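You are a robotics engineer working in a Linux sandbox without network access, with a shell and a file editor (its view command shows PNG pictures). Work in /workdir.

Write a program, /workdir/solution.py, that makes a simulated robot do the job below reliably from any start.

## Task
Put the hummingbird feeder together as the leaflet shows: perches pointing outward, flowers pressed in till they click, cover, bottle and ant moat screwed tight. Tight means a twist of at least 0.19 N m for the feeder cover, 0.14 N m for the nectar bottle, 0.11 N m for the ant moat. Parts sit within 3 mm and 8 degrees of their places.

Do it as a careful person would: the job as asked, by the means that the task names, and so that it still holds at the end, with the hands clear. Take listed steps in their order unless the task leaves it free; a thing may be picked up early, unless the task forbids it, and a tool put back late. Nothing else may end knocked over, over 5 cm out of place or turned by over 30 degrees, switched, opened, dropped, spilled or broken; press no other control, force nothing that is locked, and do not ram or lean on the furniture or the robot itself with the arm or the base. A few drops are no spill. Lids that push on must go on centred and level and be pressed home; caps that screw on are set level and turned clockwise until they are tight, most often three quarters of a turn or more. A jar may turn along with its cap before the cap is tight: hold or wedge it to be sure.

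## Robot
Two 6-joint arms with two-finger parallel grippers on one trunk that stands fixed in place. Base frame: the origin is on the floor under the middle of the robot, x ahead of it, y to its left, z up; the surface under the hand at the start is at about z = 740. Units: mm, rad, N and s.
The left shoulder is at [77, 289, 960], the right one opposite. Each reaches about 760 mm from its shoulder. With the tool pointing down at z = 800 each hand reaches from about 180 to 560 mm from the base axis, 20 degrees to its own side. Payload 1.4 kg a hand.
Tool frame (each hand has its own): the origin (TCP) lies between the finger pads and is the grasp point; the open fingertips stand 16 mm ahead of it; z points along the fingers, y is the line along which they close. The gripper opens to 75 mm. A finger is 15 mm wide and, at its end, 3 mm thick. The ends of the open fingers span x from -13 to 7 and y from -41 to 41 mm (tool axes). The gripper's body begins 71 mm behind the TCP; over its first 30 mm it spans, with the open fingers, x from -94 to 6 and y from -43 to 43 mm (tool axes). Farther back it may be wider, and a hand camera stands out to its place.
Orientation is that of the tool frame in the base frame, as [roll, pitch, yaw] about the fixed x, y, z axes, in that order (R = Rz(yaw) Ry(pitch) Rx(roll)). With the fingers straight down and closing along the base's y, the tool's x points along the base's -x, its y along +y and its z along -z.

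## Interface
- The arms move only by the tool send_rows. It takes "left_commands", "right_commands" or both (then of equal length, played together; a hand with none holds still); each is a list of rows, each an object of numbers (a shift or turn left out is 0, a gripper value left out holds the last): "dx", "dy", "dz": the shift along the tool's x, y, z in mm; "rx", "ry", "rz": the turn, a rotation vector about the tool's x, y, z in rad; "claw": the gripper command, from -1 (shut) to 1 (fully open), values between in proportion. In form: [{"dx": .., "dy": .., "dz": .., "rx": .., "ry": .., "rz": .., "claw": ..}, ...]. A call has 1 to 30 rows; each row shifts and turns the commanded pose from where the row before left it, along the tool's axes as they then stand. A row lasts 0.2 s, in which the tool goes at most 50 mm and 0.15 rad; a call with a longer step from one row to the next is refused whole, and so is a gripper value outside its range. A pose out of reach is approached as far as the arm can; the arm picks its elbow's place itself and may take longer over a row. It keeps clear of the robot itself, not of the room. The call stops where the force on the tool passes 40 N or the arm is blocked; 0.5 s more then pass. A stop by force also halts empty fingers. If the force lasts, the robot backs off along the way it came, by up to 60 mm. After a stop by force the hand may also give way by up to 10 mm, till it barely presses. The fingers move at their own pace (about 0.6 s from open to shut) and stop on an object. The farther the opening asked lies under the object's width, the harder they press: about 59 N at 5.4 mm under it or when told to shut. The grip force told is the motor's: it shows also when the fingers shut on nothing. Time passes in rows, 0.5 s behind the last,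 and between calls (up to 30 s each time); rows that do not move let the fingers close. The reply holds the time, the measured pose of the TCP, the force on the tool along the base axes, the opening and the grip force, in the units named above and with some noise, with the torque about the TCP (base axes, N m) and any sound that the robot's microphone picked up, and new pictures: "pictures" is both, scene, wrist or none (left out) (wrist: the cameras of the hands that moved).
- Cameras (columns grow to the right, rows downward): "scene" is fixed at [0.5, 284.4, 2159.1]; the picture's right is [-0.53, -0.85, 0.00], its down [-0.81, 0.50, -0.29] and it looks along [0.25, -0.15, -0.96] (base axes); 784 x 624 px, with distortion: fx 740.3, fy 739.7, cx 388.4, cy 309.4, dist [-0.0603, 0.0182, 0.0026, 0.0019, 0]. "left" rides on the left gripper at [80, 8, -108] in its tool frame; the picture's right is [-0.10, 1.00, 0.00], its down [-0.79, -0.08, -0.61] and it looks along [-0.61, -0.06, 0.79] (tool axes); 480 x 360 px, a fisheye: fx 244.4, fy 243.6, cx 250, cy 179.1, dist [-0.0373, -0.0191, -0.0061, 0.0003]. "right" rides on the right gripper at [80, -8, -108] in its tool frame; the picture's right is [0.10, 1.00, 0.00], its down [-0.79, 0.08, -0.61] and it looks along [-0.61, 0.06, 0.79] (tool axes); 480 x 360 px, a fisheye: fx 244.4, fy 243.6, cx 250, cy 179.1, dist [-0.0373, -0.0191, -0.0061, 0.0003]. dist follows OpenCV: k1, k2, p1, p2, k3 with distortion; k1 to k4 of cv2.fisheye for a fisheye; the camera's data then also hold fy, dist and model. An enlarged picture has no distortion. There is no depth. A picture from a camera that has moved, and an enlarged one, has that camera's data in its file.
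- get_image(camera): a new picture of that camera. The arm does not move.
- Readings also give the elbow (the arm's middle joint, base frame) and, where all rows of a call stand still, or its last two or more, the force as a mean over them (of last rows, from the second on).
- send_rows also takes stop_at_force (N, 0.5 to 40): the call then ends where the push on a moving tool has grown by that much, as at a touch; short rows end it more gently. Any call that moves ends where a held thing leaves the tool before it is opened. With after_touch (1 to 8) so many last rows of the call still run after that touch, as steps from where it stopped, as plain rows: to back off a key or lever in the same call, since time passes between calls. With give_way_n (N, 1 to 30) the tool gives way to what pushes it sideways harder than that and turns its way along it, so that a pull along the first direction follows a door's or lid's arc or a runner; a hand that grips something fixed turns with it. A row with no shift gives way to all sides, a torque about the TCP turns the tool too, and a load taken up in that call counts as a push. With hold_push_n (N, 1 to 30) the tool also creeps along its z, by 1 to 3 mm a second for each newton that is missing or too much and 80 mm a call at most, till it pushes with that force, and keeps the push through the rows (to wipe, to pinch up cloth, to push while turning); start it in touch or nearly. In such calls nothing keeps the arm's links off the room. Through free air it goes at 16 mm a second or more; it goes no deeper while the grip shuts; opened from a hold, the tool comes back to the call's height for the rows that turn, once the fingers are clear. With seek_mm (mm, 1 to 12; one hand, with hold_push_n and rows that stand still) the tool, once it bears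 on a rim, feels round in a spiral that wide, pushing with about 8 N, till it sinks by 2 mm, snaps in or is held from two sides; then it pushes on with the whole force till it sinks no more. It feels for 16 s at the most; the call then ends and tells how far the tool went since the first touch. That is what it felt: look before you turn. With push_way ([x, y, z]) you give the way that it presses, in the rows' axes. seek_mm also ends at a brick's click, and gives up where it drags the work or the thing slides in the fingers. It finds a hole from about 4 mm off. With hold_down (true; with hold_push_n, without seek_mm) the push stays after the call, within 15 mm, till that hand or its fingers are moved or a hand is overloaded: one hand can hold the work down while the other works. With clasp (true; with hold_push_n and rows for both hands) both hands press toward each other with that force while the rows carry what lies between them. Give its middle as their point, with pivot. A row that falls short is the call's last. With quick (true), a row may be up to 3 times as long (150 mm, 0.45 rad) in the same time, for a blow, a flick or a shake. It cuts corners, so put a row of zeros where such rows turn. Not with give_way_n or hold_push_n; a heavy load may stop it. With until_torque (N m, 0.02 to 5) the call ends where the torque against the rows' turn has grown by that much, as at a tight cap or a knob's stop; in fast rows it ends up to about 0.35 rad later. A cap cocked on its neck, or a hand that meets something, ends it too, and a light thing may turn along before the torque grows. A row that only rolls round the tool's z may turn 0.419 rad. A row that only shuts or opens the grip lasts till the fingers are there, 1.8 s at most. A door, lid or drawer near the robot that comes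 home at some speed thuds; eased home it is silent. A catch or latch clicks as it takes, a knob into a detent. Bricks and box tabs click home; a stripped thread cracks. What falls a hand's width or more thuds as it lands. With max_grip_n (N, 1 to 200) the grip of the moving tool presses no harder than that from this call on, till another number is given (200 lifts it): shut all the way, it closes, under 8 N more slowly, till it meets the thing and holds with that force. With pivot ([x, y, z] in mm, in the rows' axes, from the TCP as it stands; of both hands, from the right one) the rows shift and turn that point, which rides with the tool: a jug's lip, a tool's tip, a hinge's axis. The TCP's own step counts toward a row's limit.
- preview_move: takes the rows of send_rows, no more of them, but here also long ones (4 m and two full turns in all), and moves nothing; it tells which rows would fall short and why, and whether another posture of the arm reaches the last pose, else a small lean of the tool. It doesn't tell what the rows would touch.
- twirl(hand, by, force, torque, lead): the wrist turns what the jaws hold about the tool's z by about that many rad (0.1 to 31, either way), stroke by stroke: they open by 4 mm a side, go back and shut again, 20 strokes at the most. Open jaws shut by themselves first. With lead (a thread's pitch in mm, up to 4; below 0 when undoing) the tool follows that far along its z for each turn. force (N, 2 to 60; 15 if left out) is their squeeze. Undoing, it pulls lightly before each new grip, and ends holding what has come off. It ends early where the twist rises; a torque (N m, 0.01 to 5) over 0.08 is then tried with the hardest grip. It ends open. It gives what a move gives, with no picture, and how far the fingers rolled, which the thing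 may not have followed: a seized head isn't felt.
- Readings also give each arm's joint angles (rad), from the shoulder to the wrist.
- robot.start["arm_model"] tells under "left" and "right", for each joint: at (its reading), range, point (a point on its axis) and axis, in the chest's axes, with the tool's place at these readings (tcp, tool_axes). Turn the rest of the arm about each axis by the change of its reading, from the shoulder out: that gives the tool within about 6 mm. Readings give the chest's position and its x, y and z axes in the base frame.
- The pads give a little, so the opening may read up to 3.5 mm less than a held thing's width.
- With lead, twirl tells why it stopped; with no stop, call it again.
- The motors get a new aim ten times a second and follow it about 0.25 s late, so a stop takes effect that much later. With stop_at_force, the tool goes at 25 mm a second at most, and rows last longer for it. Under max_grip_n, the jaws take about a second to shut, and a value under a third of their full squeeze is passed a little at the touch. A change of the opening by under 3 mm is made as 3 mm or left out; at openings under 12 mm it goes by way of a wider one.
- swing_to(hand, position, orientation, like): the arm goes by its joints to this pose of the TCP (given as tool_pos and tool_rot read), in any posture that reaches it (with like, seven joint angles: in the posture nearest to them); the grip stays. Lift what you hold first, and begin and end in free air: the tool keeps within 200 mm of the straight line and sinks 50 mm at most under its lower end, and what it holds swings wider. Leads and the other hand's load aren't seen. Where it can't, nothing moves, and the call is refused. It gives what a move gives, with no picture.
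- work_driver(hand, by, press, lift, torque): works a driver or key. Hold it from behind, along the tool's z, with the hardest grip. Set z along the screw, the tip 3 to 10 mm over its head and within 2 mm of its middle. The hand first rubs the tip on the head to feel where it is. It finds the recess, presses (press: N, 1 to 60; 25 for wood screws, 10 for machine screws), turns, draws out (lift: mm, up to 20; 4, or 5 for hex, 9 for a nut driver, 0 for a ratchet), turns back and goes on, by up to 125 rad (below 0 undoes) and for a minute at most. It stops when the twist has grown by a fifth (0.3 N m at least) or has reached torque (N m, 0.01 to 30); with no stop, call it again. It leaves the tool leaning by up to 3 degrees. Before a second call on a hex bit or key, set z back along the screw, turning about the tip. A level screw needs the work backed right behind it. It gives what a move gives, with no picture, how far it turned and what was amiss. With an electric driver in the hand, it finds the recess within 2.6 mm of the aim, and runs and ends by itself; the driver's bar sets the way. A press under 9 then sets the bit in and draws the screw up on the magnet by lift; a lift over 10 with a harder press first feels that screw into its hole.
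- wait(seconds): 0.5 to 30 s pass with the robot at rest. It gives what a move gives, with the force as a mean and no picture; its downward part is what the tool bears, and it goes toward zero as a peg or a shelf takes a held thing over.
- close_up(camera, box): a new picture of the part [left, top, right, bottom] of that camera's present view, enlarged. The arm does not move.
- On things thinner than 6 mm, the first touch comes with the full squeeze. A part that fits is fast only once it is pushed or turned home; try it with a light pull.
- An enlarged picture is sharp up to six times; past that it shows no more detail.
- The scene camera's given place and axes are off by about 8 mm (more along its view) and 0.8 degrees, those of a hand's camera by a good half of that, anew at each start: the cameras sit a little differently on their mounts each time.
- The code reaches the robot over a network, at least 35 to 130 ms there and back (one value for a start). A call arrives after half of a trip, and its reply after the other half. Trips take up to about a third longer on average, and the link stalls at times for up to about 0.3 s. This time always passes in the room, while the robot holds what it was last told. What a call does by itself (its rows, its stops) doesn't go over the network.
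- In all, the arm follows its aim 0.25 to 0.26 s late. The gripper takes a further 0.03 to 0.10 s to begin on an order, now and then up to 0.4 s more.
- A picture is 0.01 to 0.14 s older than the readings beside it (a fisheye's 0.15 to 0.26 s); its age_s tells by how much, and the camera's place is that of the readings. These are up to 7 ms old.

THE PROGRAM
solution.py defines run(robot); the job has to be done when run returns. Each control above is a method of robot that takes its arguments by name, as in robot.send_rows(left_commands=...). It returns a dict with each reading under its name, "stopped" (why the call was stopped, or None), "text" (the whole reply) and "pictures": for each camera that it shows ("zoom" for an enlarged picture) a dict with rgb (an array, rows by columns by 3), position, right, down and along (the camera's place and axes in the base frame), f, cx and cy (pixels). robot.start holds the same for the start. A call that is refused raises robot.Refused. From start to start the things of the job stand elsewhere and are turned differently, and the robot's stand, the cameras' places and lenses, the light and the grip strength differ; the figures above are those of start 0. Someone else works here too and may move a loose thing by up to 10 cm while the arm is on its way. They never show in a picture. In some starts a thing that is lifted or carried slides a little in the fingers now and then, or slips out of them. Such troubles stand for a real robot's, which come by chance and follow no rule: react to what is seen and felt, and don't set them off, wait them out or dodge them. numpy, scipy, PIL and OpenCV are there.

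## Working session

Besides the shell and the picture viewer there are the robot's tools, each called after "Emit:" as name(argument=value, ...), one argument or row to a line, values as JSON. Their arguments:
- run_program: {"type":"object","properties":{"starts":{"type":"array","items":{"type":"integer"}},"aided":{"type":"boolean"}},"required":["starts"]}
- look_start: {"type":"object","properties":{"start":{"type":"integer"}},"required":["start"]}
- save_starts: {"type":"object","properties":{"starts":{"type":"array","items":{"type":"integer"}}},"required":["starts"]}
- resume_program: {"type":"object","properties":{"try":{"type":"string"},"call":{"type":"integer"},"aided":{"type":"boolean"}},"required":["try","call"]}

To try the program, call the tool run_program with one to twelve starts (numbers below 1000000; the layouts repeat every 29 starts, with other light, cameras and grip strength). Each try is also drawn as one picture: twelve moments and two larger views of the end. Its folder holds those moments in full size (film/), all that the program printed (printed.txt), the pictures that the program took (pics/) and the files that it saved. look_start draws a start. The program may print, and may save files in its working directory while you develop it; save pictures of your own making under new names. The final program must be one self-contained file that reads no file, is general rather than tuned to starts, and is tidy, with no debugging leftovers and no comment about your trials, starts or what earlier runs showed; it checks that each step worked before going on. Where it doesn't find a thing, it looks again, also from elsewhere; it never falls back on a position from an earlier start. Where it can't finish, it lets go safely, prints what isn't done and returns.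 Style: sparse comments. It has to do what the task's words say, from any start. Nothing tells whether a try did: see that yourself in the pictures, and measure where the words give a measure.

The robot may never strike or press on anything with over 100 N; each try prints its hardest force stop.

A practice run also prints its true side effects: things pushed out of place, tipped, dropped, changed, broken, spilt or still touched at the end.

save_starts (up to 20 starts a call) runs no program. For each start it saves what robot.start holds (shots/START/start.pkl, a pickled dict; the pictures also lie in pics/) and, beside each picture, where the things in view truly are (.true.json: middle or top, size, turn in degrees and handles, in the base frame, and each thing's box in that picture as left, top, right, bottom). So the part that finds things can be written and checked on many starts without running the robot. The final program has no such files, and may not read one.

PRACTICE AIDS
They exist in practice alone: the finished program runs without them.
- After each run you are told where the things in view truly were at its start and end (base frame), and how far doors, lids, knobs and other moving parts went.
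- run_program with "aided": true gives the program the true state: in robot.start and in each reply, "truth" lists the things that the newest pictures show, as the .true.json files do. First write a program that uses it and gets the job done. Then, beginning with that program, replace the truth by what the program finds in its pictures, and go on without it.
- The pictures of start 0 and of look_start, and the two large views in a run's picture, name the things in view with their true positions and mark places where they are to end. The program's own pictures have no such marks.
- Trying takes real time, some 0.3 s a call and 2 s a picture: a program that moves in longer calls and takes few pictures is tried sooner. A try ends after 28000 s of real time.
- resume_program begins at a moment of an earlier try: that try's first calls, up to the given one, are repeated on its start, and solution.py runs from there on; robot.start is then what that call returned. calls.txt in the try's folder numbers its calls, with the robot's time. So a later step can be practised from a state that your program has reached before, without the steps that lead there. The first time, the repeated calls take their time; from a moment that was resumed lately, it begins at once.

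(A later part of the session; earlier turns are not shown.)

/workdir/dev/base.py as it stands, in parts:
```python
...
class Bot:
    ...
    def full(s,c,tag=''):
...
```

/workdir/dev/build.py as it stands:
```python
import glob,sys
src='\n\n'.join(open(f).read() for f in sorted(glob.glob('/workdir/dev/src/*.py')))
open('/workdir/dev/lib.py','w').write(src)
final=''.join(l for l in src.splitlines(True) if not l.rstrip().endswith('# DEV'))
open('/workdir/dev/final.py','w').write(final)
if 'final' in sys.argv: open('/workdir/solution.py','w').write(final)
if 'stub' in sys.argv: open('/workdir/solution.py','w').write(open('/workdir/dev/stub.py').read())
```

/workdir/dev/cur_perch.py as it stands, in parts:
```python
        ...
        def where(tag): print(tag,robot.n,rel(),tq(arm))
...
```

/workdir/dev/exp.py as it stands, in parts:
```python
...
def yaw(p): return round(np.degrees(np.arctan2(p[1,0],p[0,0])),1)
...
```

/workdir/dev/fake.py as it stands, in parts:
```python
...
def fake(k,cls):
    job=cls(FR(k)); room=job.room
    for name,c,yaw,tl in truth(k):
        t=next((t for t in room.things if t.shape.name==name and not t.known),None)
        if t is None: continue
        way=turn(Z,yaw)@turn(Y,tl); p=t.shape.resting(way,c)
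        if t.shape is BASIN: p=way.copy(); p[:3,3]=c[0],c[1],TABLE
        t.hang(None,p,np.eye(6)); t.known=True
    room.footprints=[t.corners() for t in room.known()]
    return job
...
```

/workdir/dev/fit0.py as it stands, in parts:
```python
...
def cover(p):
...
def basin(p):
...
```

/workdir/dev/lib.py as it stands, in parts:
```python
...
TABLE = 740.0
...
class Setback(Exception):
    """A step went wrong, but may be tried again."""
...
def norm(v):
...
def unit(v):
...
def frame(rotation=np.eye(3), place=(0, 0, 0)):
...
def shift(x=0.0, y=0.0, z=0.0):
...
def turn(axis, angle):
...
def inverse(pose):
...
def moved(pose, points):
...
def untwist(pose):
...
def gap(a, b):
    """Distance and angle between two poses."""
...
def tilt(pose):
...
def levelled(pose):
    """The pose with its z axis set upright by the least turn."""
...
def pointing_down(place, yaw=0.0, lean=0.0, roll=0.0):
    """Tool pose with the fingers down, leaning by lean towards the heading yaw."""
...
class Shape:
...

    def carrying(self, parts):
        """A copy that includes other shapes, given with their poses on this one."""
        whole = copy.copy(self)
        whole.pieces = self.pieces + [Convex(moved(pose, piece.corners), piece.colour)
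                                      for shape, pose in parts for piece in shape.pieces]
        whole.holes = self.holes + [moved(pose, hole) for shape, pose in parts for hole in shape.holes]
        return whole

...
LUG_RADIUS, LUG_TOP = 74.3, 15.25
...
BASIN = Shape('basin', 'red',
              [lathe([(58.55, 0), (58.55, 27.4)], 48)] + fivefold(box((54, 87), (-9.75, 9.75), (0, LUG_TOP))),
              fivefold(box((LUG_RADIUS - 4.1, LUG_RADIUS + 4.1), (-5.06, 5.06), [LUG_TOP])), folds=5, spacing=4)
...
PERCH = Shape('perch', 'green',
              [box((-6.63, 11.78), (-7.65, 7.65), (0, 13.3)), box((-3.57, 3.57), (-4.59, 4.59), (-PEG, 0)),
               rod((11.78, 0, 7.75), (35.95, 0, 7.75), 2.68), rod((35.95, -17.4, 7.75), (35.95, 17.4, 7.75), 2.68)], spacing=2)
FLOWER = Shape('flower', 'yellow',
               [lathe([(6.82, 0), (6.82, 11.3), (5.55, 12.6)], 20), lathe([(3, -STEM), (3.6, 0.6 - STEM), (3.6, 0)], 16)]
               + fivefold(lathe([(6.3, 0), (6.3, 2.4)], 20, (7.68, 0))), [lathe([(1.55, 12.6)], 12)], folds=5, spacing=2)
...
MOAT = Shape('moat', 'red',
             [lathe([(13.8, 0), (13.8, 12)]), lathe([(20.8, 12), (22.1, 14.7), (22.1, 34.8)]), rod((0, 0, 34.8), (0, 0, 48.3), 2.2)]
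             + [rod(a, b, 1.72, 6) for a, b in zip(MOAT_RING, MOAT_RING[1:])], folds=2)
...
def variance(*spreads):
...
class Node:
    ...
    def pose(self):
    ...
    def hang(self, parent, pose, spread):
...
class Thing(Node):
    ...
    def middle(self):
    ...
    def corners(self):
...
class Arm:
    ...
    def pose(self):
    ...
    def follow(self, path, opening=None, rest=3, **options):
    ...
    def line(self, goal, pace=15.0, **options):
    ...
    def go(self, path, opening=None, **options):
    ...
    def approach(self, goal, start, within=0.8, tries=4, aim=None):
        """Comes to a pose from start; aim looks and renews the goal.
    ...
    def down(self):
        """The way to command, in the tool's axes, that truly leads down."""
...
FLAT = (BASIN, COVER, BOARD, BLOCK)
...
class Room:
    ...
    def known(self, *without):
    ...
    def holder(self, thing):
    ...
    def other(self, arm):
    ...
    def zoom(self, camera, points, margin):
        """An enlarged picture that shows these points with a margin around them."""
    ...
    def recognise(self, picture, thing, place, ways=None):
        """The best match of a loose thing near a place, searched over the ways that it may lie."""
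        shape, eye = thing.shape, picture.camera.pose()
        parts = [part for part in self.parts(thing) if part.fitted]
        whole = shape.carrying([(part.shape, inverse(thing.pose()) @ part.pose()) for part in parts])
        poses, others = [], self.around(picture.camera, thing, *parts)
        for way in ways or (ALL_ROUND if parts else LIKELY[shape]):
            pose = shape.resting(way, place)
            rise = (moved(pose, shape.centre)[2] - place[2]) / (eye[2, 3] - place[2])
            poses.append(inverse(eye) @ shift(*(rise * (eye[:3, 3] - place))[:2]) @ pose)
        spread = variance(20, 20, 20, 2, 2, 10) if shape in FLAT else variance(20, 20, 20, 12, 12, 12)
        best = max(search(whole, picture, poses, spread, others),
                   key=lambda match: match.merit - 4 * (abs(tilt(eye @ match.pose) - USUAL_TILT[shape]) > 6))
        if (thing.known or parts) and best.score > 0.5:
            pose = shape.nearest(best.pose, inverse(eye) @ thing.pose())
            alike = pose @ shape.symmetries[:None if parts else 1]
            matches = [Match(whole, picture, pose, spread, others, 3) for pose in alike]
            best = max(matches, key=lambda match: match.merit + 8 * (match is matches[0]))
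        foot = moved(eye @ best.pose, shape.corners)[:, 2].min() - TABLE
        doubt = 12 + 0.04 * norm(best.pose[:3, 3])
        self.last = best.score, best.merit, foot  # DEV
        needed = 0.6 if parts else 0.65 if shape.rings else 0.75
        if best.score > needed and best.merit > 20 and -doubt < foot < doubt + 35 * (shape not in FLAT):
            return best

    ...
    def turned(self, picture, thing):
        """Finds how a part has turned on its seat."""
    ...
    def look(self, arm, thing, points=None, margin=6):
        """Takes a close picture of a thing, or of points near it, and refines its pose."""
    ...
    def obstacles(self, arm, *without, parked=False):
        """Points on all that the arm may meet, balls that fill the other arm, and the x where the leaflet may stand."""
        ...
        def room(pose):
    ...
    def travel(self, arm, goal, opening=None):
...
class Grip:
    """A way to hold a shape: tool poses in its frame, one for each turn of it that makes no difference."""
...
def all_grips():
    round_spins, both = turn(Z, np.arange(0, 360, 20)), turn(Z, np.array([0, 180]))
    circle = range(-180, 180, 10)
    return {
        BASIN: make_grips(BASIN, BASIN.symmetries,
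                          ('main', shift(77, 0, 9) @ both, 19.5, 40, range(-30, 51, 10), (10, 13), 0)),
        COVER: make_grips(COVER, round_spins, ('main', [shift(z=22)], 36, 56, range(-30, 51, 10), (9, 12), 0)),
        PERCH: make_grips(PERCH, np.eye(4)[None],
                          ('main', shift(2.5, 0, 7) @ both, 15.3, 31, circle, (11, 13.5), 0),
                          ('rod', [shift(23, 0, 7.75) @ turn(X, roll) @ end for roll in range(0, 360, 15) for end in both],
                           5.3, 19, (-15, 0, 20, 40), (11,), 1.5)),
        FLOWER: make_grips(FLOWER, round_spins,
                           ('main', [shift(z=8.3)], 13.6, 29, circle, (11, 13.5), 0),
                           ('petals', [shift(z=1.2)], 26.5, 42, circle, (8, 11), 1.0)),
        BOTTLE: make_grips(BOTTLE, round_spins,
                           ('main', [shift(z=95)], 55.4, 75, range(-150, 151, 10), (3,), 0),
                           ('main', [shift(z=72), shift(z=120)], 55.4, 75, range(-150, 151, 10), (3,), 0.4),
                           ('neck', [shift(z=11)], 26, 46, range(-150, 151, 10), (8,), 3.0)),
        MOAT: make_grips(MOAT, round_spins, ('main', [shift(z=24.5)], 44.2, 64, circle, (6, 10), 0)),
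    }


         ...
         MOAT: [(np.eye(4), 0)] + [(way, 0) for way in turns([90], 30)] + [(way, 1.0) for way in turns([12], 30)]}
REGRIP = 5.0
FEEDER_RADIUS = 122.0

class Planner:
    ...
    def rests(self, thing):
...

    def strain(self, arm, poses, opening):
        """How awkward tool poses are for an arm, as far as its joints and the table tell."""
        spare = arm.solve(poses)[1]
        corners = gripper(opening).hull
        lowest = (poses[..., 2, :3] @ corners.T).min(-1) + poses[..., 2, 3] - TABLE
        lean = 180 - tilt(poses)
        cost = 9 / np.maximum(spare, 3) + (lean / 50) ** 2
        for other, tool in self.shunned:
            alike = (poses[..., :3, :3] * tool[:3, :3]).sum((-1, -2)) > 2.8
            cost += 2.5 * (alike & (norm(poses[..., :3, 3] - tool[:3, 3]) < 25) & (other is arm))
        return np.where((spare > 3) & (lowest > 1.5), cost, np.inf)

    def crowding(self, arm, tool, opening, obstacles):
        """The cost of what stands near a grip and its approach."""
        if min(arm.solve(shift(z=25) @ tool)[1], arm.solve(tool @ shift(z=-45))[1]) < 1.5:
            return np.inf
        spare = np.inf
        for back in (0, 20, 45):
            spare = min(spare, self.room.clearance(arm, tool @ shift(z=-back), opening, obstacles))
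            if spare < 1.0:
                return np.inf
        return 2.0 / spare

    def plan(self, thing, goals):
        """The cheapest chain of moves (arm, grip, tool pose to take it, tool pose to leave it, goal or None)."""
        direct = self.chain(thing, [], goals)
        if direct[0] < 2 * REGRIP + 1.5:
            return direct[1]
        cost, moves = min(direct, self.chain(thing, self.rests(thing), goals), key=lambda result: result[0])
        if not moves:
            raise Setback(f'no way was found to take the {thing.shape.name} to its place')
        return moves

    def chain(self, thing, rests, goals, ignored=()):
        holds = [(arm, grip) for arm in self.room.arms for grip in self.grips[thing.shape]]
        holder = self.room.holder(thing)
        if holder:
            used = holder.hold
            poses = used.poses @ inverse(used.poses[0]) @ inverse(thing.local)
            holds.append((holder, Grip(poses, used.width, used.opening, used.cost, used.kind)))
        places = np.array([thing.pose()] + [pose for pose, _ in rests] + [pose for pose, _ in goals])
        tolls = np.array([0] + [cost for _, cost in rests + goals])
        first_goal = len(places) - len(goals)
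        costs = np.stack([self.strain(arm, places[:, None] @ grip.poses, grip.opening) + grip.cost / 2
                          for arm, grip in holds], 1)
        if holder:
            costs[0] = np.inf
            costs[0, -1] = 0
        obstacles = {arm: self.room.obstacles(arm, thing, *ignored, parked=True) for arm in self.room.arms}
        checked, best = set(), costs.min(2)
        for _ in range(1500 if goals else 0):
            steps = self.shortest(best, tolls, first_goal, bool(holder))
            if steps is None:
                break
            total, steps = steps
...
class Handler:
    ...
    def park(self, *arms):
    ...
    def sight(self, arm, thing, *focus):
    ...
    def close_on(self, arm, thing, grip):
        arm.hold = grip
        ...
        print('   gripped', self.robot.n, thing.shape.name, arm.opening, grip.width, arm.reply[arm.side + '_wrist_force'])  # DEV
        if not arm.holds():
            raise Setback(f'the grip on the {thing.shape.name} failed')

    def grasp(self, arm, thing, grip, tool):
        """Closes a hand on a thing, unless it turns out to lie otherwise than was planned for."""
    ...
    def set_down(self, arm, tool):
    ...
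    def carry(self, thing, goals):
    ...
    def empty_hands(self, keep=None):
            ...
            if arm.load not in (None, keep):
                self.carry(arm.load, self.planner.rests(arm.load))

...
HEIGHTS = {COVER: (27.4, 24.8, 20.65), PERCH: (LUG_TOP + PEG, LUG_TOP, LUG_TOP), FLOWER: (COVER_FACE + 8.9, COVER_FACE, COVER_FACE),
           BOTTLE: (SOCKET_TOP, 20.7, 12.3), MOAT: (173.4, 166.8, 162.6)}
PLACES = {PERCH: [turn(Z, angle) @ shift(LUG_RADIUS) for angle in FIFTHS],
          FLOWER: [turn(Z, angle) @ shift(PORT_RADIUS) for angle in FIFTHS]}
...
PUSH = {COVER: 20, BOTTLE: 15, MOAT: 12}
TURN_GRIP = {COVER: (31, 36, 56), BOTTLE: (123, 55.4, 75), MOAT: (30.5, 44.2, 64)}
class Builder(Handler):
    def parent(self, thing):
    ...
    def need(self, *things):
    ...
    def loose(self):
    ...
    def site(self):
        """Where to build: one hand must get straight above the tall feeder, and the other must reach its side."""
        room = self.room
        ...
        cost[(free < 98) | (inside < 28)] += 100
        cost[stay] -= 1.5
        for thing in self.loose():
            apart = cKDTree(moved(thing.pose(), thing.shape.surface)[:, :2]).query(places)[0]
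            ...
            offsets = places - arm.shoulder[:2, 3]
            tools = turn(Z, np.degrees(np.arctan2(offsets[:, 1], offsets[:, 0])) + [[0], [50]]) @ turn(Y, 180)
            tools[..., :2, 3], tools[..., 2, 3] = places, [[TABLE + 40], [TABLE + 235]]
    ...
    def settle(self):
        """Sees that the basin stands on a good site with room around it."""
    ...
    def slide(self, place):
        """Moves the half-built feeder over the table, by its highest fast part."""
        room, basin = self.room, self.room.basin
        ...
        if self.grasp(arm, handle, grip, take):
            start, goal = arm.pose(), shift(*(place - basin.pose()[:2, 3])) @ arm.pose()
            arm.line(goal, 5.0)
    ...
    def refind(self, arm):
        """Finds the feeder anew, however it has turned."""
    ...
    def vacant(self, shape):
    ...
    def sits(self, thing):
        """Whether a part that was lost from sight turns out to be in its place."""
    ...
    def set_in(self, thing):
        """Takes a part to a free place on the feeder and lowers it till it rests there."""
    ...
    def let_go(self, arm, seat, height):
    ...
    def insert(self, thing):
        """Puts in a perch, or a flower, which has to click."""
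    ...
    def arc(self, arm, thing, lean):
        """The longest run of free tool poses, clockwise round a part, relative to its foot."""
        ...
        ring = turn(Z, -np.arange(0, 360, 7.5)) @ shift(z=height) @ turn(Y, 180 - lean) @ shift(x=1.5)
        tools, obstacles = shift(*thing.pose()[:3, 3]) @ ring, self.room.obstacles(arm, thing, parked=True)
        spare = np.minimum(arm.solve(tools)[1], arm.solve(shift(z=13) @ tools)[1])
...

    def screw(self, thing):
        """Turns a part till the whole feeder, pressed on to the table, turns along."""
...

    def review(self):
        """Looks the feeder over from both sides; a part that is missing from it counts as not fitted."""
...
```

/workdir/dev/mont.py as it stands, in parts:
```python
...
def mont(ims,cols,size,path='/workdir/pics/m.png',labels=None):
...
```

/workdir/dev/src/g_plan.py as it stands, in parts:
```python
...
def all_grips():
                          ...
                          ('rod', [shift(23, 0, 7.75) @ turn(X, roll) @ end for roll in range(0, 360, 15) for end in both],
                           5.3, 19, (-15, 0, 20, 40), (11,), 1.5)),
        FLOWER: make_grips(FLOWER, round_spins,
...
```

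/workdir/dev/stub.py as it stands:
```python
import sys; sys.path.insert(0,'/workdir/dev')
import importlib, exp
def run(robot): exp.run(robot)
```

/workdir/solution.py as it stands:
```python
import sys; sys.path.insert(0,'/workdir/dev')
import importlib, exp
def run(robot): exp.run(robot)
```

```bash
cd /workdir/dev; python - <<'E'
p='src/g_plan.py'; s=open(p).read()
s=s.replace("""                           5.3, 19, (-15, 0, 20, 40), (11,), 1.5)),""","""                           5.3, 19, (-15, 0, 20, 40), (11,), 1.5),
                          ('ends', shift(2.5, 0, 7.75) @ both @ turn(Z, 90), 18.4, 34, (-70, -55, -40, -28, 28, 40, 55, 70), (19.3,), 3.0),
                          ('peg', shift(0, 0, 0.8) @ turn(X, np.array([-90, 90])), 25, 40, circle, (11,), 2.0)),""")
open(p,'w').write(s)
p='fake.py'; s=open(p).read()
s=s.replace("        if t.shape is BASIN:","        if t.shape in(PERCH,FLOWER) and c[2]>t.shape.centre@p[2,:3]+p[2,3]+3.5: p[2,3]=c[2]-t.shape.centre@p[2,:3]\n        if t.shape is BASIN:")
open(p,'w').write(s)
E
python build.py; OMP_NUM_THREADS=1 python t15.py | grep inf
```

```text
0 16 [ 385 -142] bo(539 -229 r484 y-36 t0 cinf) pe(328 168 r299 y-44 t4 cinf)
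4 16 [ 382 -119] pe(670 199 r618 y-72 t27 c12) pe(676 137 r637 y86 t27 c11) fl(425 231 r371 y60 t50 cinf)
15 16 [ 403 -172] bo(581 -384 r528 y171 t90 cinf)
16 16 [ 413 -165] bo(693 5 r698 y-31 t90 c10) pe(685 172 r638 y-60 t27 cinf) pe(687 90 r661 y-64 t27 cinf)
17 16 [ 385 -114] fl(531 478 r504 y-105 t52 cinf) fl(663 144 r623 y127 t0 cinf)
18 16 [ 351 -133] bo(566 -263 r507 y-147 t90 cinf)
22 16 [ 420 -190] bo(736 -447 r692 y41 t90 c10) fl(679 240 r622 y119 t0 cinf)
23 15 [ 418 -188] bo(684 -93 r657 y-131 t90 c14) pe(766 248 r708 y38 t27 cinf) fl(473 212 r422 y-11 t39 cinf)
26 16 [ 381 -123] bo(616 -395 r564 y157 t90 cinf)
28 16 [ 346 -128] bo(727 -461 r686 y-48 t90 c10) fl(630 -36 r628 y-36 t0 cinf)
```

```bash
cd /workdir/dev; cat > t16.py <<'E'
from fake import *
import lib
g=all_grips(); lib.all_grips=lambda:g
COL={'red':(220,40,40),'green':(30,140,40),'yellow':(230,200,0),'wood':(200,160,110),'pale':(170,190,220)}
def top(room,c,S=240,px=1.25):
    im=np.full((int(S*px),)*2+(3,),245,np.uint8)
    for t in sorted(room.known(),key=lambda t:t.corners()[:,2].max()*(t.shape not in FLAT)):
        for p in t.shape.pieces:
            q=moved(t.pose(),p.corners)[:,:2]-c[:2]; u=((np.c_[-q[:,1],-q[:,0]]+S/2)*px).astype(np.int32)
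            cv2.fillConvexPoly(im,cv2.convexHull(u),COL[p.colour]); cv2.polylines(im,[cv2.convexHull(u)],True,(0,0,0))
    a=min(room.arms,key=lambda a:norm(a.shoulder[:2,3]-c[:2])); d=unit(a.shoulder[:2,3]-c[:2]); m=S*px/2
    cv2.line(im,(int(m-d[1]*90),int(m-d[0]*90)),(int(m-d[1]*140),int(m-d[0]*140)),(0,0,255),2)
    return im
if __name__=='__main__':
    ims=[];lab=[]
    for k,x,y in ((0,539,-229),(0,328,168),(4,425,231),(15,581,-384),(16,685,130),(17,531,478),(17,663,144),(18,566,-263),(22,679,240),(23,766,248),(23,473,212),(28,630,-36)):
        ims.append(top(fake(k,Builder).room,np.array([x,y]))); lab.append(k)
    mont(ims,6,260,labels=lab)
E
python t16.py
```

```text
(no output)
```

View /workdir/pics/m.png

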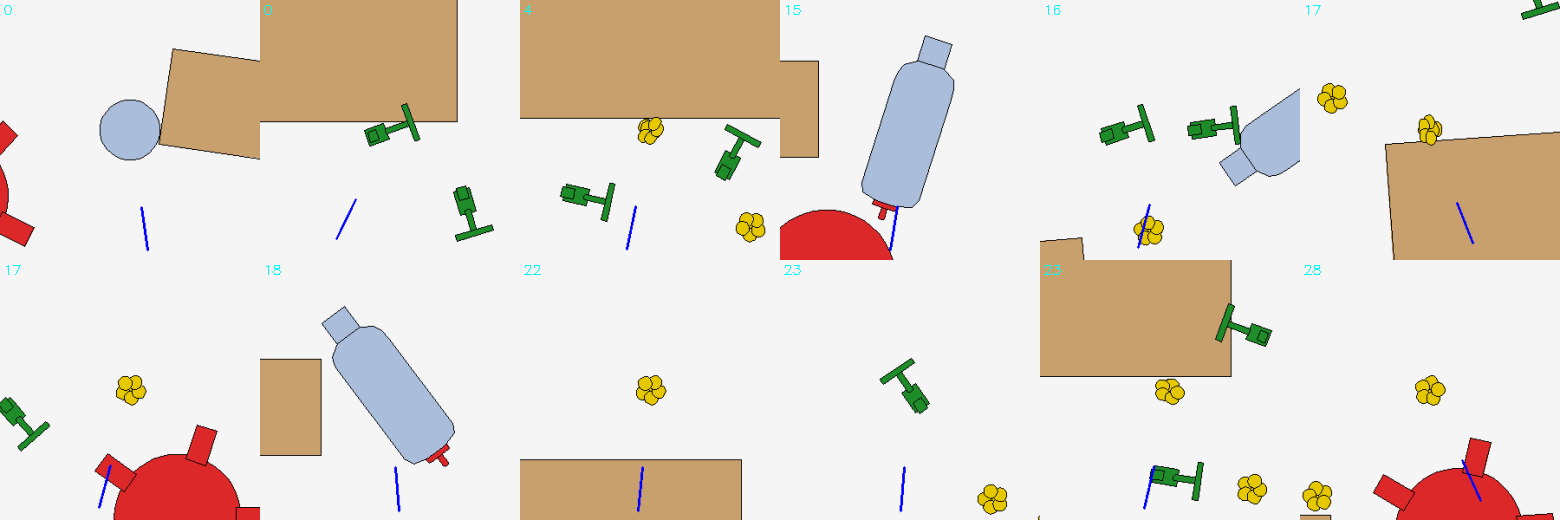

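```bash
cd /workdir/dev; cat > t15.py <<'E'
from fake import *
import lib,time
g=all_grips(); lib.all_grips=lambda:g
def takes(job,t):
    P=job.planner; room=job.room; out=[]
    for arm in room.arms:
        ob=room.obstacles(arm,t,parked=True)
        for grip in P.grips[t.shape]:
            tools=t.pose()@grip.poses; s=P.strain(arm,tools,grip.opening)
            out+=[(c+grip.cost/2,arm,grip,tool,ob) for c,tool in zip(s,tools) if np.isfinite(c)]
    out.sort(key=lambda o:o[0]); good=[]
    for c,arm,grip,tool,ob in out[:600]:
        k=P.crowding(arm,tool,grip.opening,ob)
        if np.isfinite(k): good.append((round(c+k,1),grip.kind,round(180-tilt(tool))))
        if len(good)>1: break
    return len(out),good
def whole(k):
    job=fake(k,Builder); room=job.room; P=job.planner; p=P.reserved=job.site(); bad=[]; n=[]
    for t in job.loose():
        if t is not room.cover and norm(moved(t.pose(),t.shape.surface)[:,:2]-p).min()<FEEDER_RADIUS-8:
            try: t.hang(None,(lambda m:m[-1][3]@inverse(inverse(t.pose())@m[0][2]))(P.plan(t,P.rests(t))),np.eye(6))
            except Setback: bad.append('clear-'+t.shape.name)
    try: P.plan(room.basin,[(shift(*p,TABLE)@turn(Z,y),0) for y in range(0,72,12)])
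    except Setback: bad.append('basin')
    room.basin.hang(None,shift(*p,TABLE),np.eye(6))
    for shape in HEIGHTS:
        todo=[t for t in room.known() if t.shape is shape]
        for rnd in range(2):
          for t in sorted(todo,key=lambda t:norm(t.middle()[:2]-p)):
            par=job.parent(t); h=HEIGHTS[shape][1]
            try: m=P.plan(t,[(par.pose()@turn(Z,a)@pl@shift(z=h),0) for pl in PLACES.get(shape,[np.eye(4)]) for a in ((0,36) if shape in PLACES else (0,))]); n.append(shape.name[0]+str(len(m)))
            except Setback:
                if not rnd: continue
                a=min(room.arms,key=lambda a:norm(a.shoulder[:2,3]-t.middle()[:2])); o=t.middle()[:2]-a.shoulder[:2,3]
                bad.append('%s(%.0f %.0f r%.0f y%.0f t%.0f %s)'%(t.shape.name[:2],*t.middle()[:2],norm(o),(yaw(t.pose())-np.degrees(np.arctan2(o[1],o[0]))+180)%360-180,tilt(t.pose()),takes(job,t)))
            t.hang(par,par.pose()@job.vacant(shape)[0]@shift(z=HEIGHTS[shape][2]),np.eye(6)); t.fitted=True; todo.remove(t)
    print(k,p.round().astype(int),''.join(n),*bad,flush=True)
if __name__=='__main__':
    for k in (map(int,sys.argv[1:]) if sys.argv[1:] else range(29)): whole(k)
E
sed -i '1a import sys' t15.py; export OMP_NUM_THREADS=1; (python t15.py $(seq 0 14) > a.txt 2>&1 &  python t15.py $(seq 15 28) > b.txt 2>&1; wait); cat a.txt b.txt | sed 's/np.float64//g'
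```

```text
0 [ 385 -142] c1p1p2p1p2f1f1f1f1f1b1m1 pe(328 168 r299 y-44 t4 (49, []))
1 [ 369 -221] p1p1p1p2p2f1f1f1f1f1b2m1 co(390 -247 r334 y-79 t0 (222, []))
2 [ 292 -162] c1p1p1p1p2p1f1f1f1f1f1b2m1
3 [ 384 -186] p1p1p2p2p2f1f1f1f1f1b1m1 co(401 -197 r356 y-95 t0 (231, []))
4 [ 382 -119] c1p1p1p2p1p2f1f2f1f1b1m1 fl(425 231 r371 y60 t50 (42, []))
5 [ 337 -134] c1p1p1p2p2p1f1f1f1f1f1b1m1
6 [302 -43] c1p1p2p2p2p1f1f1f1f1f1b1m1
7 [ 359 -127] p1p1p1p1p1f1f1f1f1f1b1m1 co(356 -94 r361 y134 t0 (350, []))
8 [ 331 -105] c1p2p2p1p1p1f1f1f1f1f1b1m1
9 [ 363 -125] c1p1p1p1p1p2f1f1f1f2f1b1m1
10 [ 342 -137] c1p2p1p1p1p1f1f1f1f1f1b1m1
11 [ 293 -162] c1p1p1p1p1p1f1f1f1f1f1b1m1
12 [ 358 -123] c1p2p1p1p2p1f1f1f1f1f1b2m1
13 [ 354 -153] c1p1p2p1p1p2f1f1f1f1f1b2m1
14 [ 342 -133] c1p1p1p1p1p1f1f1f1f1f1b1m1
15 [ 403 -172] c1p1p1p1p2p2f1f1f1f1f2b1m1
16 [ 413 -165] c1p1p2p1f1f1f1f1f1b2m1 pe(687 90 r661 y-64 t27 (0, [])) pe(685 172 r638 y-60 t27 (0, []))
17 [ 385 -114] c1p1p2p1p1p1f1f1f1b1m1 fl(663 144 r623 y127 t0 (0, [])) fl(531 478 r504 y-105 t52 (58, []))
18 [ 351 -133] p1p1p1p1p1f1f1f1f1f1b1m1 co(345 -143 r325 y-148 t0 (330, []))
19 [ 338 -136] c1p1p1p1p1p1f1f1f1f1f1b1m1
20 [ 373 -131] c1p1p2p1p1p1f1f1f1f1f1b1m1
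21 [ 337 -140] p1p1p2p2p1f1f1f1f1f2b1m1 co(385 -157 r355 y60 t0 (263, []))
22 [ 420 -190] c1p1p2p1p2p1f1f1f1f1b2m1 fl(679 240 r622 y119 t0 (0, []))
23 [ 418 -188] c1p1p1p1p1f1f1f1f1b2m1 pe(766 248 r708 y38 t27 (0, [])) fl(473 212 r422 y-11 t39 (11, []))
24 [ 349 -160] p1p1p2p2p1f1f1f1f1f1b2m1 co(357 -211 r310 y64 t0 (244, []))
25 [ 373 -117] c1p1p2p1p2p1f1f1f3f1f1b1m1
26 [ 381 -123] c1p2p1p1p1p1f1f1f1f1f1b1m1
27 [ 416 -244] p2p2p2p2p1f1f1f1f1f1b1m1 co(436 -250 r379 y15 t0 (206, []))
28 [ 346 -128] c1p1p2p2p2p1f1f1f1f1b2m2 fl(630 -36 r628 y-36 t0 (0, []))
```

```bash
cd /workdir/dev; ./lg 040_start2 | awk '/CHECKPOINT 246/{f=1} /CHECKPOINT 309/{f=0} f' | grep -v discover | head -42;  python calls.py 040_start2 264 268 | cut -c1-50,110-300;  python calls.py 040_start2 p 400 253 257 263 269
```

```text
CHECKPOINT 246 None
 plan 246 perch [('left', 'main', 3, 30, ([ 312., -229., 771.]))]
 look 249 left perch True [ 8.92 0. 0.81 38.76] [269.5 192.3 745.9] 28.1
 look 251 left perch True [ 1.76 0. 0.78 32.62] [269.5 192.3 745.8] 28.2
 gripped 253 perch 15.0 15.3 [2.7, -1.1, 0.8]
 look 255 left perch True [ 1.44 0. 0.69 11.6 ] [269.9 193.5 769.4] 27.5
 plan 255 perch [('left', 'main', 2, 29, ([ 363., -165., 771.]))]
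 look 257 left perch True [10.07 0. 0.71 12.3 ] [ 387.8 -170.1 788. ] 1.3
 look 258 left basin True [ 7.35 0. 0.99 55.03] [ 299.5 -161.5 753.6] 0.0
 over 258 [ 1.5 -4.04 17.21 -1.19 -0.03 1.14]
 look 260 left basin True [11.47 0. 0.97 49.3 ] [ 299.4 -161.6 753.6] 0.0
 over 260 [ 0.02 6.14 -2.56 1.18 0.2 -0.3 ]
 look 262 left basin True [ 6.6 0. 0.97 45.78] [ 299.4 -161.7 753.6] 0.0
 over 262 [ 1.26 -0.58 1.84 -0.13 0.24 0.39]
 look 264 left basin True [ 1.36 0. 0.95 45.21] [ 299.4 -161.7 753.6] 0.0
 over 264 [ 0.43 -0.17 0.17 -0.12 0.17 0.13]
 down 265 22.0 24.4 [1.8, -4.2, 4.0] 
 down 266 20.9 21.1 [-3.2, 5.1, 11.8] 
 pushed 267 5.6 
Setback: the perch did not go home
SETBACK 267 the perch did not go home
 plan 268 perch [('left', 'main', 29, 2, ([314., 94., 770.])), ('right', 'main', 17, 10, ([ 367., -166., 773.]))]
 look 270 left perch True [ 2.46 0. 0.75 17. ] [327.9 89.4 772. ] 27.0
 look 275 left perch True [ 0.5 0. 0.93 55.77] [324.1 87.4 744. ] 27.7
 plan 275 perch [('right', 'main', 18, 10, ([ 367., -166., 773.]))]
 look 279 right perch True [ 7.02 0. 0.93 61.79] [324.1 87.2 743.8] 27.6
 look 281 right perch True [ 1.8 0. 0.86 47.49] [324.1 87.2 743.5] 27.7
 gripped 284 perch 15.0 15.3 [1.7, -0.1, 2.8]
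 look 286 right perch True [ 0.49 0. 0.93 33.45] [323.7 86.7 763.1] 27.0
 plan 286 perch [('right', 'main', 18, 9, ([ 368., -166., 773.]))]
 look 288 right perch True [ 5.66 0. 0.81 23.1 ] [ 383.1 -165.9 788.4] 0.3
 look 289 right basin True [15.66 0. 0.95 43.13] [ 300. -162. 753.6] 0.0
 over 289 [-2.72 2.7 18.1 0.3 0.19 -0.86]
 look 291 right basin True [ 4.12 0. 0.94 40.61] [ 300. -161.9 753.6] 0.0
 over 291 [ 0.67 -2.57 0.18 -1.08 -0.08 1.32]
 look 293 right basin True [ 5.31 0. 0.95 40.7 ] [ 299.9 -161.9 753.6] 0.0
 over 293 [ 0.45 -0.94 -0.19 -0.13 -0.35 -0.08]
 look 295 right basin True [ 4.25 0. 0.95 40.37] [ 300. -161.9 753.6] 0.0
 over 295 [-0.23 -0.71 -0.27 0.08 -0.15 -0.15]
 look 297 right basin True [ 2.45 0. 0.96 42.12] [ 300. -161.9 753.6] 0.0
 over 297 [-0.84 0.71 -0.55 -0.05 0.2 0.04]
 look 299 right basin True [ 2.1 0. 0.95 40.8 ] [ 300. -161.9 753.6] 0.0
264 close_up left
265 send_ l 8 [ 3.8 -0.1  7.8 -0.   0.   0. ]  > [07] w 15.0 57.9  
266 send_ l 8 [ 3.6 -0.1  7.4 -0.   0.   0. ]  > [07] w 15.0 57.9  
267 send_ l 6 [0. 0. 0. 0. 0. 0.] {'hold_push_n':  0.9000683076665937]} > [ 366.3 -151.5  774.5] F [-3.4  5.2 11.4] M [-0.09  0.27  0.11] w 15.0 58.4  
268 send_ l 6 [-13.1   0.6 -27.    0.   -0.   -0. 06 -0.02] w 15.0 58.2  
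```

View /workdir/pics/m.png

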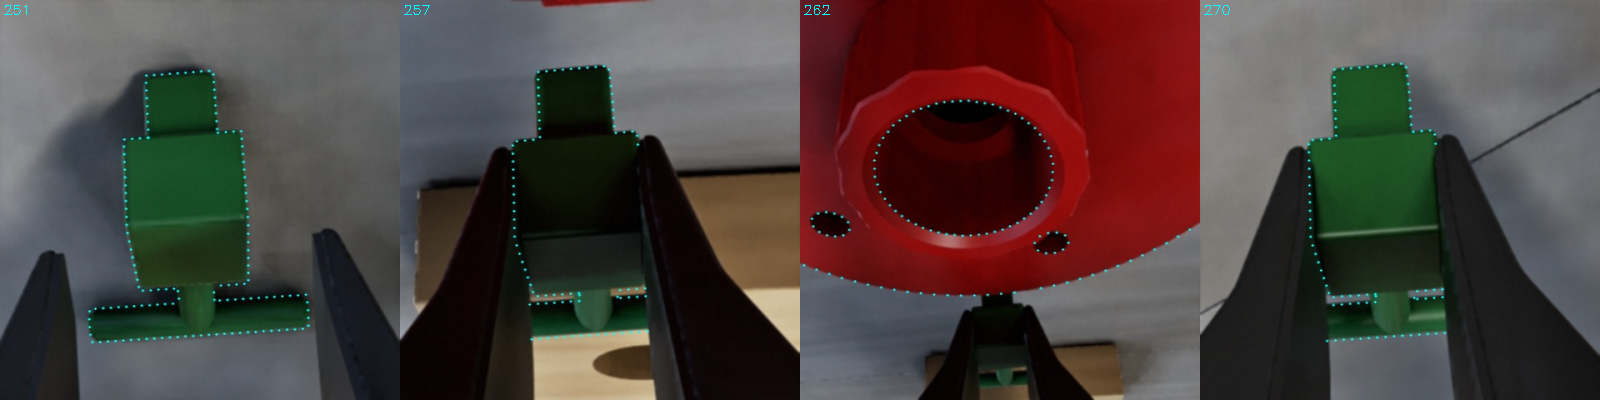

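```bash
cd /workdir/dev; python - <<'E'
import re
def sub(p,*pairs):
    s=open(p).read()
    for a,b in pairs:
        assert s.count(a)==1,(p,a,s.count(a))
        s=s.replace(a,b)
    open(p,'w').write(s)
def cut(p,a,b,new):
    s=open(p).read(); i=s.index(a); j=s.index(b,i) if b else len(s)
    open(p,'w').write(s[:i]+new+s[j:])
open('ed.py','w').write('''def sub(p,*pairs):
    p='/workdir/dev/src/'+p+'.py'; s=open(p).read()
    for a,b in pairs:
        assert s.count(a)==1,(p,a,s.count(a))
        s=s.replace(a,b)
    open(p,'w').write(s)
def cut(p,a,b,new):
    p='/workdir/dev/src/'+p+'.py'; s=open(p).read(); i=s.index(a); j=s.index(b,i) if b else len(s)
    open(p,'w').write(s[:i]+new+s[j:])
''')
from ed import *
sub('b_shapes',('''    def carrying(self, parts):
        """A copy that includes other shapes, given with their poses on this one."""''','''    def carrying(self, parts):
        """A copy that includes other shapes, given with their poses on this one and whether their turn is known."""'''),
 ("for shape, pose in parts for piece in shape.pieces]","for shape, pose, _ in parts for piece in shape.pieces]"),
 ("for shape, pose in parts for hole in shape.holes]","for shape, pose, sure in parts if sure for hole in shape.holes]"))
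sub('f_room',("""        parts = [part for part in self.parts(thing) if part.fitted]
        whole = shape.carrying([(part.shape, inverse(thing.pose()) @ part.pose()) for part in parts])""","""        parts = self.parts(thing)
        whole = shape.carrying([(part.shape, inverse(thing.pose()) @ part.pose(), part.fitted) for part in parts])"""))
sub('g_plan',("13.6, 29, circle, (11, 13.5), 0),","13.6, 29, circle, (11, 13.5), 0),\n                           ('main', [shift(z=10)], 13.6, 29, (-60, -50, -40, -30, 30, 40, 50, 60), (14,), 1.2),"),
 ("circle, (8, 11), 1.0)),","circle, (8, 11, 14), 1.0)),"),
 ("return 2.0 / spare","return 4.0 / spare"),
 ("REGRIP = 5.0\n","HANDLES = {PERCH: (2.5, 0, 7), FLOWER: (0, 0, 5.5), MOAT: (0, 0, 23)}\nREGRIP = 5.0\n"))
cut('g_plan','    def plan(self, thing, goals):','        holder = self.room.holder(thing)','''    def pinches(self, arm, thing):
        """Grips that take a part as it lies, however it may turn as the fingers close. They only serve to set it down."""
        handle, usual = moved(thing.pose(), HANDLES[thing.shape]), self.grips[thing.shape][0].poses
        heading = np.degrees(np.arctan2(*(handle - arm.shoulder[:3, 3])[1::-1]))
        choices = itertools.product((-40, 0, 40), (0, 15, 26, 34, 41, 47, 53), range(-112, 113, 16), (10, 14))
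        tools = np.array([pointing_down(handle, heading + yaw, lean, roll) @ shift(x=1.5, z=-depth)
                          for yaw, lean, roll, depth in choices])
        for hold in inverse(thing.pose()) @ tools[self.strain(arm, tools, 0) < np.inf]:
            x, y, z = moved(inverse(hold), thing.shape.surface).T
            points = np.c_[x, y, z][(z < 16) & (x < 6) & (x > 0.77 * z - 19.5)]
            first, second = (points[side > side.max() - 1].mean(0) for side in (points[:, 1], -points[:, 1]))
            width = np.ptp(points[:, 1])
            skew = norm((first - second)[::2]) / width
            if skew < 0.75 and max(first[2], second[2]) < 14.5:
                poses = usual @ inverse(usual[0]) @ hold @ shift(y=(first + second)[1] / 2)
                yield arm, Grip(poses, width, width + 14, 4 + 8 * skew + width / 6, 'rough')

    def drag(self, thing, way):
        """The best arm, grip and tool pose to shift a thing over the table."""
        options = []
        for arm, grip in itertools.product(self.room.arms, self.grips[thing.shape]):
            tools = thing.pose() @ grip.poses
            costs = self.strain(arm, tools, grip.opening) + self.strain(arm, way @ tools, grip.opening) + grip.cost
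            options += [(cost, arm, grip, tool) for cost, tool in zip(costs, tools) if cost < np.inf]
        obstacles = {arm: self.room.obstacles(arm, thing, parked=True) for arm in self.room.arms}
        for _, arm, grip, tool in sorted(options, key=lambda option: option[0]):
            if self.crowding(arm, tool, grip.opening, obstacles[arm]) < 2:
                return arm, grip, tool
        raise Setback(f'no way was found to shift the {thing.shape.name}')

    def plan(self, thing, goals):
        """The cheapest chain of moves (arm, grip, tool pose to take it, tool pose to leave it, goal or None)."""
        holds = [(arm, grip) for arm in self.room.arms for grip in self.grips[thing.shape]]
        best = self.chain(thing, holds, [], goals)
        if best[0] > 2 * REGRIP + 2:
            best = min(best, self.chain(thing, holds, self.rests(thing), goals), key=lambda result: result[0])
        if best[0] > 2 * REGRIP + 12 and thing.shape in HANDLES and not thing.parent:
            holds += [hold for arm in self.room.arms for hold in self.pinches(arm, thing)]
            best = min(best, self.chain(thing, holds, self.rests(thing), goals), key=lambda result: result[0])
        if not best[1]:
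            raise Setback(f'no way was found to take the {thing.shape.name} to its place')
        return best[1]

    def chain(self, thing, holds, rests, goals):
''')
sub('g_plan',("            holds.append((holder, Grip(poses, used.width, used.opening, used.cost, used.kind)))","            holds = holds + [(holder, Grip(poses, used.width, used.opening, used.cost, used.kind))]"),
 ("        if holder:\n            costs[0] = np.inf","        costs[first_goal:, [grip.kind == 'rough' for _, grip in holds]] = np.inf\n        if holder:\n            costs[0] = np.inf"),
 ("self.room.obstacles(arm, thing, *ignored, parked=True)","self.room.obstacles(arm, thing, parked=True)"))
sub('h_job',("        if not arm.holds():\n            raise Setback(f'the grip on","        if grip.kind == 'rough':\n            grip.width = max(arm.opening, 8)\n        if not arm.holds():\n            raise Setback(f'the grip on"),
 ("                self.carry(arm.load, self.planner.rests(arm.load))","                self.set_down(arm, self.planner.plan(arm.load, self.planner.rests(arm.load))[0][3])"))
cut('i_feeder','''        """Moves the half-built feeder''','''            start, goal = arm.pose()''','''        """Moves the half-built feeder over the table."""
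        room, basin = self.room, self.room.basin
        handle = room.bottle if room.bottle.parent is room.cover else room.cover
        arm, grip, tool = self.planner.drag(handle, shift(*(place - basin.pose()[:2, 3])))
        if self.grasp(arm, handle, grip, tool):
''')
sub('i_feeder',("        cost[stay] -= 1.5\n","        cost[stay] -= 3.0 if room.cover.parent else 1.5\n"),
 ("+ [[0], [50]]) @ turn(Y, 180)","+ [[0], [50]]) @ turn(Y, 174)"))
cut('i_feeder','    def screw(self, thing):','    def review(self):','''    def circling(self, thing, ring):
        """The poses of a ring where the part now stands."""
        height = np.array([0, 0, TURN_GRIP[thing.shape][0]])
        return shift(*(moved(thing.pose(), height) - height)) @ ring

    def hover(self, thing):
        """Brings the hand that can turn a part farthest over it: that arm and its ring."""
        arcs = []
        for lean in (0, 12, 24):
            if all(len(ring) < 22 for _, ring in arcs):
                arcs += [(arm, self.arc(arm, thing, lean)) for arm in self.room.arms]
        arm, ring = max(arcs, key=lambda pair: len(pair[1]))
        if len(ring) < 9:
            self.planner.reserved = None
            self.settle()
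            raise Setback(f'no hand could turn the {thing.shape.name}')
        self.empty_hands()
        self.park(self.room.other(arm))
        self.room.travel(arm, shift(z=12) @ self.circling(thing, ring)[0], TURN_GRIP[thing.shape][2])
        return arm, ring

    def stroke(self, arm, thing, ring, angle, push, **limit):
        """Turns a part clockwise while pressing on it: whether the torque ended that, and how far the hand went."""
        room, grip = self.room, Grip(None, *TURN_GRIP[thing.shape][1:], 0, 'main')

        def progress():
            return int(np.argmin([gap(arm.pose(), tool)[1] for tool in ring]))

        if progress():
            arm.go(shift(z=5) @ self.circling(thing, ring)[progress()::-1])
        self.sight(arm, room.basin)
        if thing is not room.cover:
            room.look(arm, thing)
        path = self.circling(thing, ring)[:int(round(angle / 7.5)) + 1]
        if gap(path[0], arm.pose())[0] > 30:
            raise Setback('the feeder was moved')
        arm.approach(path[0], shift(z=12) @ path[0], 1.0, 3)
        self.close_on(arm, thing, grip)
        held = inverse(arm.pose()) @ thing.pose()
        arm.push(push, 4)
        stopped = arm.follow(arm.pose() @ inverse(path[0]) @ path[1:], rest=0, hold_push_n=push, push_way=arm.down(), **limit)
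        torque = arm.reply[arm.side + '_moment'][2]  # DEV
        arm.push(1, 4)
        pose = arm.pose() @ held
        arm.grip(grip.opening)
        if thing.fitted:
            room.basin.local = room.basin.local @ turn(Z, -7.5 * progress())
        self.refind(arm)
        if not thing.fitted:
            pose, parent = inverse(thing.parent.pose()) @ pose, thing.parent
            height = max(pose[2, 3], HEIGHTS[thing.shape][2])
            thing.hang(parent, parent.pose() @ frame(levelled(pose)[:3, :3], (0, 0, height)), variance(0.4, 0.4, 1.5, 0.5, 0.5, 5))
        print('   stroke', self.robot.n, progress() * 7.5, bool(stopped), 'Mz', torque, 'height', thing.local[2, 3].round(1), room.basin.pose()[:2, 3], arm.sounds)  # DEV
        return bool(stopped), 7.5 * progress()

    def screw(self, thing):
        """Turns a part till the whole feeder, pressed on to the table, turns along."""
        room, push = self.room, PUSH[thing.shape]
        arm, ring = self.hover(thing)
        testing = False
        for _ in range(24):
            before = room.basin.pose()
            if testing:
                stopped, _ = self.stroke(arm, thing, ring, 30, push)
            else:
                stopped, _ = self.stroke(arm, thing, ring, 360, push, until_torque=push / 70)
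            slip = (10 - untwist(inverse(before) @ room.basin.pose())[5]) % 72 - 10
            print('   slip', slip.round(1))  # DEV
            if testing and slip > 9:
                break
            testing = stopped or slip > 8
        else:
            raise Setback(f'the {thing.shape.name} does not get tight')
        if thing is room.cover:
            room.turned(room.zoom(arm.camera, thing.corners(), 8), thing)
        else:
            room.look(arm, thing)
        print('   tight', self.robot.n, untwist(thing.local))  # DEV
        thing.fitted = True

    def present(self, perch):
        """Turns the feeder if that brings a vacant lug into much easier reach."""
        room = self.room
        choices = list(itertools.product(range(0, 360, 36), self.vacant(PERCH)))
        goals = [(room.basin.pose() @ turn(Z, -angle) @ place @ shift(z=LUG_TOP), 4.5 * bool(angle) + angle / 150)
                 for angle, place in choices]
        angle = choices[self.planner.plan(perch, goals)[-1][4]][0]
        print('   present', angle)  # DEV
        if angle:
            arm, ring = self.hover(room.cover)
            for _ in range(4):
                if angle > 12:
                    angle -= self.stroke(arm, room.cover, ring, angle, 4)[1]

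    def fit(self, shape):
        """Fits one more part of a shape, going on from wherever an earlier attempt ended."""
        room = self.room
        parts = [thing for thing in room.things if thing.shape is shape and not thing.fitted]
        thing = min(parts, key=lambda part: (not part.parent, part.failures + 1.5 * (not part.known),
                                             norm(part.middle() - room.basin.middle())))
        thing.failures += 1
        self.need(room.basin, thing)
        if shape not in PUSH and not thing.parent and self.sits(thing):
            return
        if thing.parent is not self.parent(thing):
            self.settle()
            self.empty_hands(thing)
            if shape is PERCH:
                self.present(thing)
            if shape not in PUSH:
                return self.insert(thing)
            arm, seat = self.set_in(thing)
            arm.push(8)
            self.let_go(arm, seat, self.height(arm, thing, seat))
            arm.line(arm.pose() @ shift(z=-12 if tilt(arm.pose()) > 165 else -45))
        self.screw(thing)

''')
E
python build.py; sed -i 's/^    for shape in HEIGHTS:/    room.cover.hang(room.basin,room.basin.pose()@shift(z=20.6),np.eye(6))\n    for shape in list(HEIGHTS)[1:]:/; s/n.append(shape.name\[0\]+str(len(m)))/n.append(shape.name[0]+str(len(m))+"R"*(m[0][1].kind=="rough"))/' t15.py;  export OMP_NUM_THREADS=1; time (python t15.py 0 4 16 25 > a.txt 2>&1 &  python t15.py 17 22 23 28 > b.txt 2>&1; wait); cat a.txt b.txt | sed 's/np.float64//g'
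```

```text
0 [ 385 -142] p1p2p2Rp1p2f1f1f1f1f1b1m1
4 [ 392 -119] p1p1p2p1p2f1f1f1f1f1b1m1
16 [ 431 -123] p2Rp2Rp1p1p1f1f1f1f1f1b2m1
25 [ 384 -107] p1p2p1p2p1f1f1f1f1b1m1 fl(403 402 r358 y-71 t180 (280, [((1.8), 'petals', 0), ((1.8), 'petals', 0)]))
17 [ 395 -114] p1p2p1p1p1f1f1f1f2Rf1b1m1
22 [ 440 -180] p1p2p2p2p1f1f1f1f1f1b2m1
23 [ 428 -138] p1p1p1p2Rp1f1f1f1f1f1b2m1
28 [ 346 -128] p1p2p2p2p1f1f1f1f1f1b2m2
real	3m28.296s
user	5m14.960s
sys	0m0.599s
```

```bash
cd /workdir/dev; python - <<'E'
from ed import *
sub('g_plan',('''    def strain(self, arm, poses, opening):
        """How awkward tool poses are for an arm, as far as its joints and the table tell."""''','''    def strain(self, arm, poses, opening, floor=TABLE):
        """How awkward tool poses are for an arm, as far as its joints and the surface below tell."""'''),
 ("poses[..., 2, 3] - TABLE","poses[..., 2, 3] - floor"),
 ("""        costs = np.stack([self.strain(arm, places[:, None] @ grip.poses, grip.opening) + grip.cost / 2
""","""        seats = (places[:, 2, :3] @ thing.shape.hull.T).min(1) + places[:, 2, 3] > TABLE + 2
        floors = np.where(seats & (np.arange(len(places)) >= first_goal), places[:, 2, 3] - 1, TABLE)[:, None]
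        costs = np.stack([self.strain(arm, places[:, None] @ grip.poses, grip.opening, floors) + grip.cost / 2
"""))
E
python build.py; export OMP_NUM_THREADS=1; python -m cProfile -s cumtime t15.py 25 2>&1 | head -32 | cut -c1-130
```

```text
25 [ 384 -107] p1p2p1p2p1f1f1f3f1f1b1m2
         23174078 function calls (23157478 primitive calls) in 91.970 seconds

   Ordered by: cumulative time

   ncalls  tottime  percall  cumtime  percall filename:lineno(function)
    411/1    0.004    0.000   91.970   91.970 {built-in method builtins.exec}
        1    0.000    0.000   91.970   91.970 t15.py:1(<module>)
        1    0.002    0.002   89.865   89.865 t15.py:18(whole)
       13    0.004    0.000   89.759    6.905 lib.py:1324(plan)
       18    0.524    0.029   89.580    4.977 lib.py:1337(chain)
    12753    0.307    0.000   81.429    0.006 lib.py:1283(crowding)
    33514   10.358    0.000   76.842    0.002 lib.py:1080(clearance)
  1945126   34.571    0.000   34.571    0.000 {method 'reduce' of 'numpy.ufunc' objects}
   450731   15.758    0.000   34.409    0.000 lib.py:189(distance)
   203714    0.246    0.000   18.147    0.000 lib.py:33(norm)
   203714    2.823    0.000   17.872    0.000 _linalg.py:2623(norm)
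   450731    0.230    0.000   15.826    0.000 {method 'all' of 'numpy.ndarray' objects}
   450769    0.136    0.000   15.596    0.000 _methods.py:66(_all)
    64768    1.223    0.000   11.727    0.000 lib.py:724(solve)
    64770    3.794    0.000    7.924    0.000 lib.py:124(joint_angles)
    33550    0.310    0.000    7.172    0.000 lib.py:802(body)
    33554    0.944    0.000    4.973    0.000 lib.py:115(links)
   280857    2.216    0.000    4.089    0.000 lib.py:51(turn)
     4572    1.549    0.000    3.915    0.001 lib.py:1374(shortest)
     5710    0.302    0.000    3.543    0.001 lib.py:1271(strain)
   178484    0.198    0.000    3.042    0.000 lib.py:61(inverse)
   798491    0.362    0.000    3.030    0.000 {method 'min' of 'numpy.ndarray' objects}
   178484    1.320    0.000    2.820    0.000 _linalg.py:557(inv)
   798839    0.201    0.000    2.669    0.000 _methods.py:45(_amin)
   456208    0.206    0.000    2.023    0.000 {method 'max' of 'numpy.ndarray' objects}
   217178    1.940    0.000    2.021    0.000 lib.py:65(moved)
```

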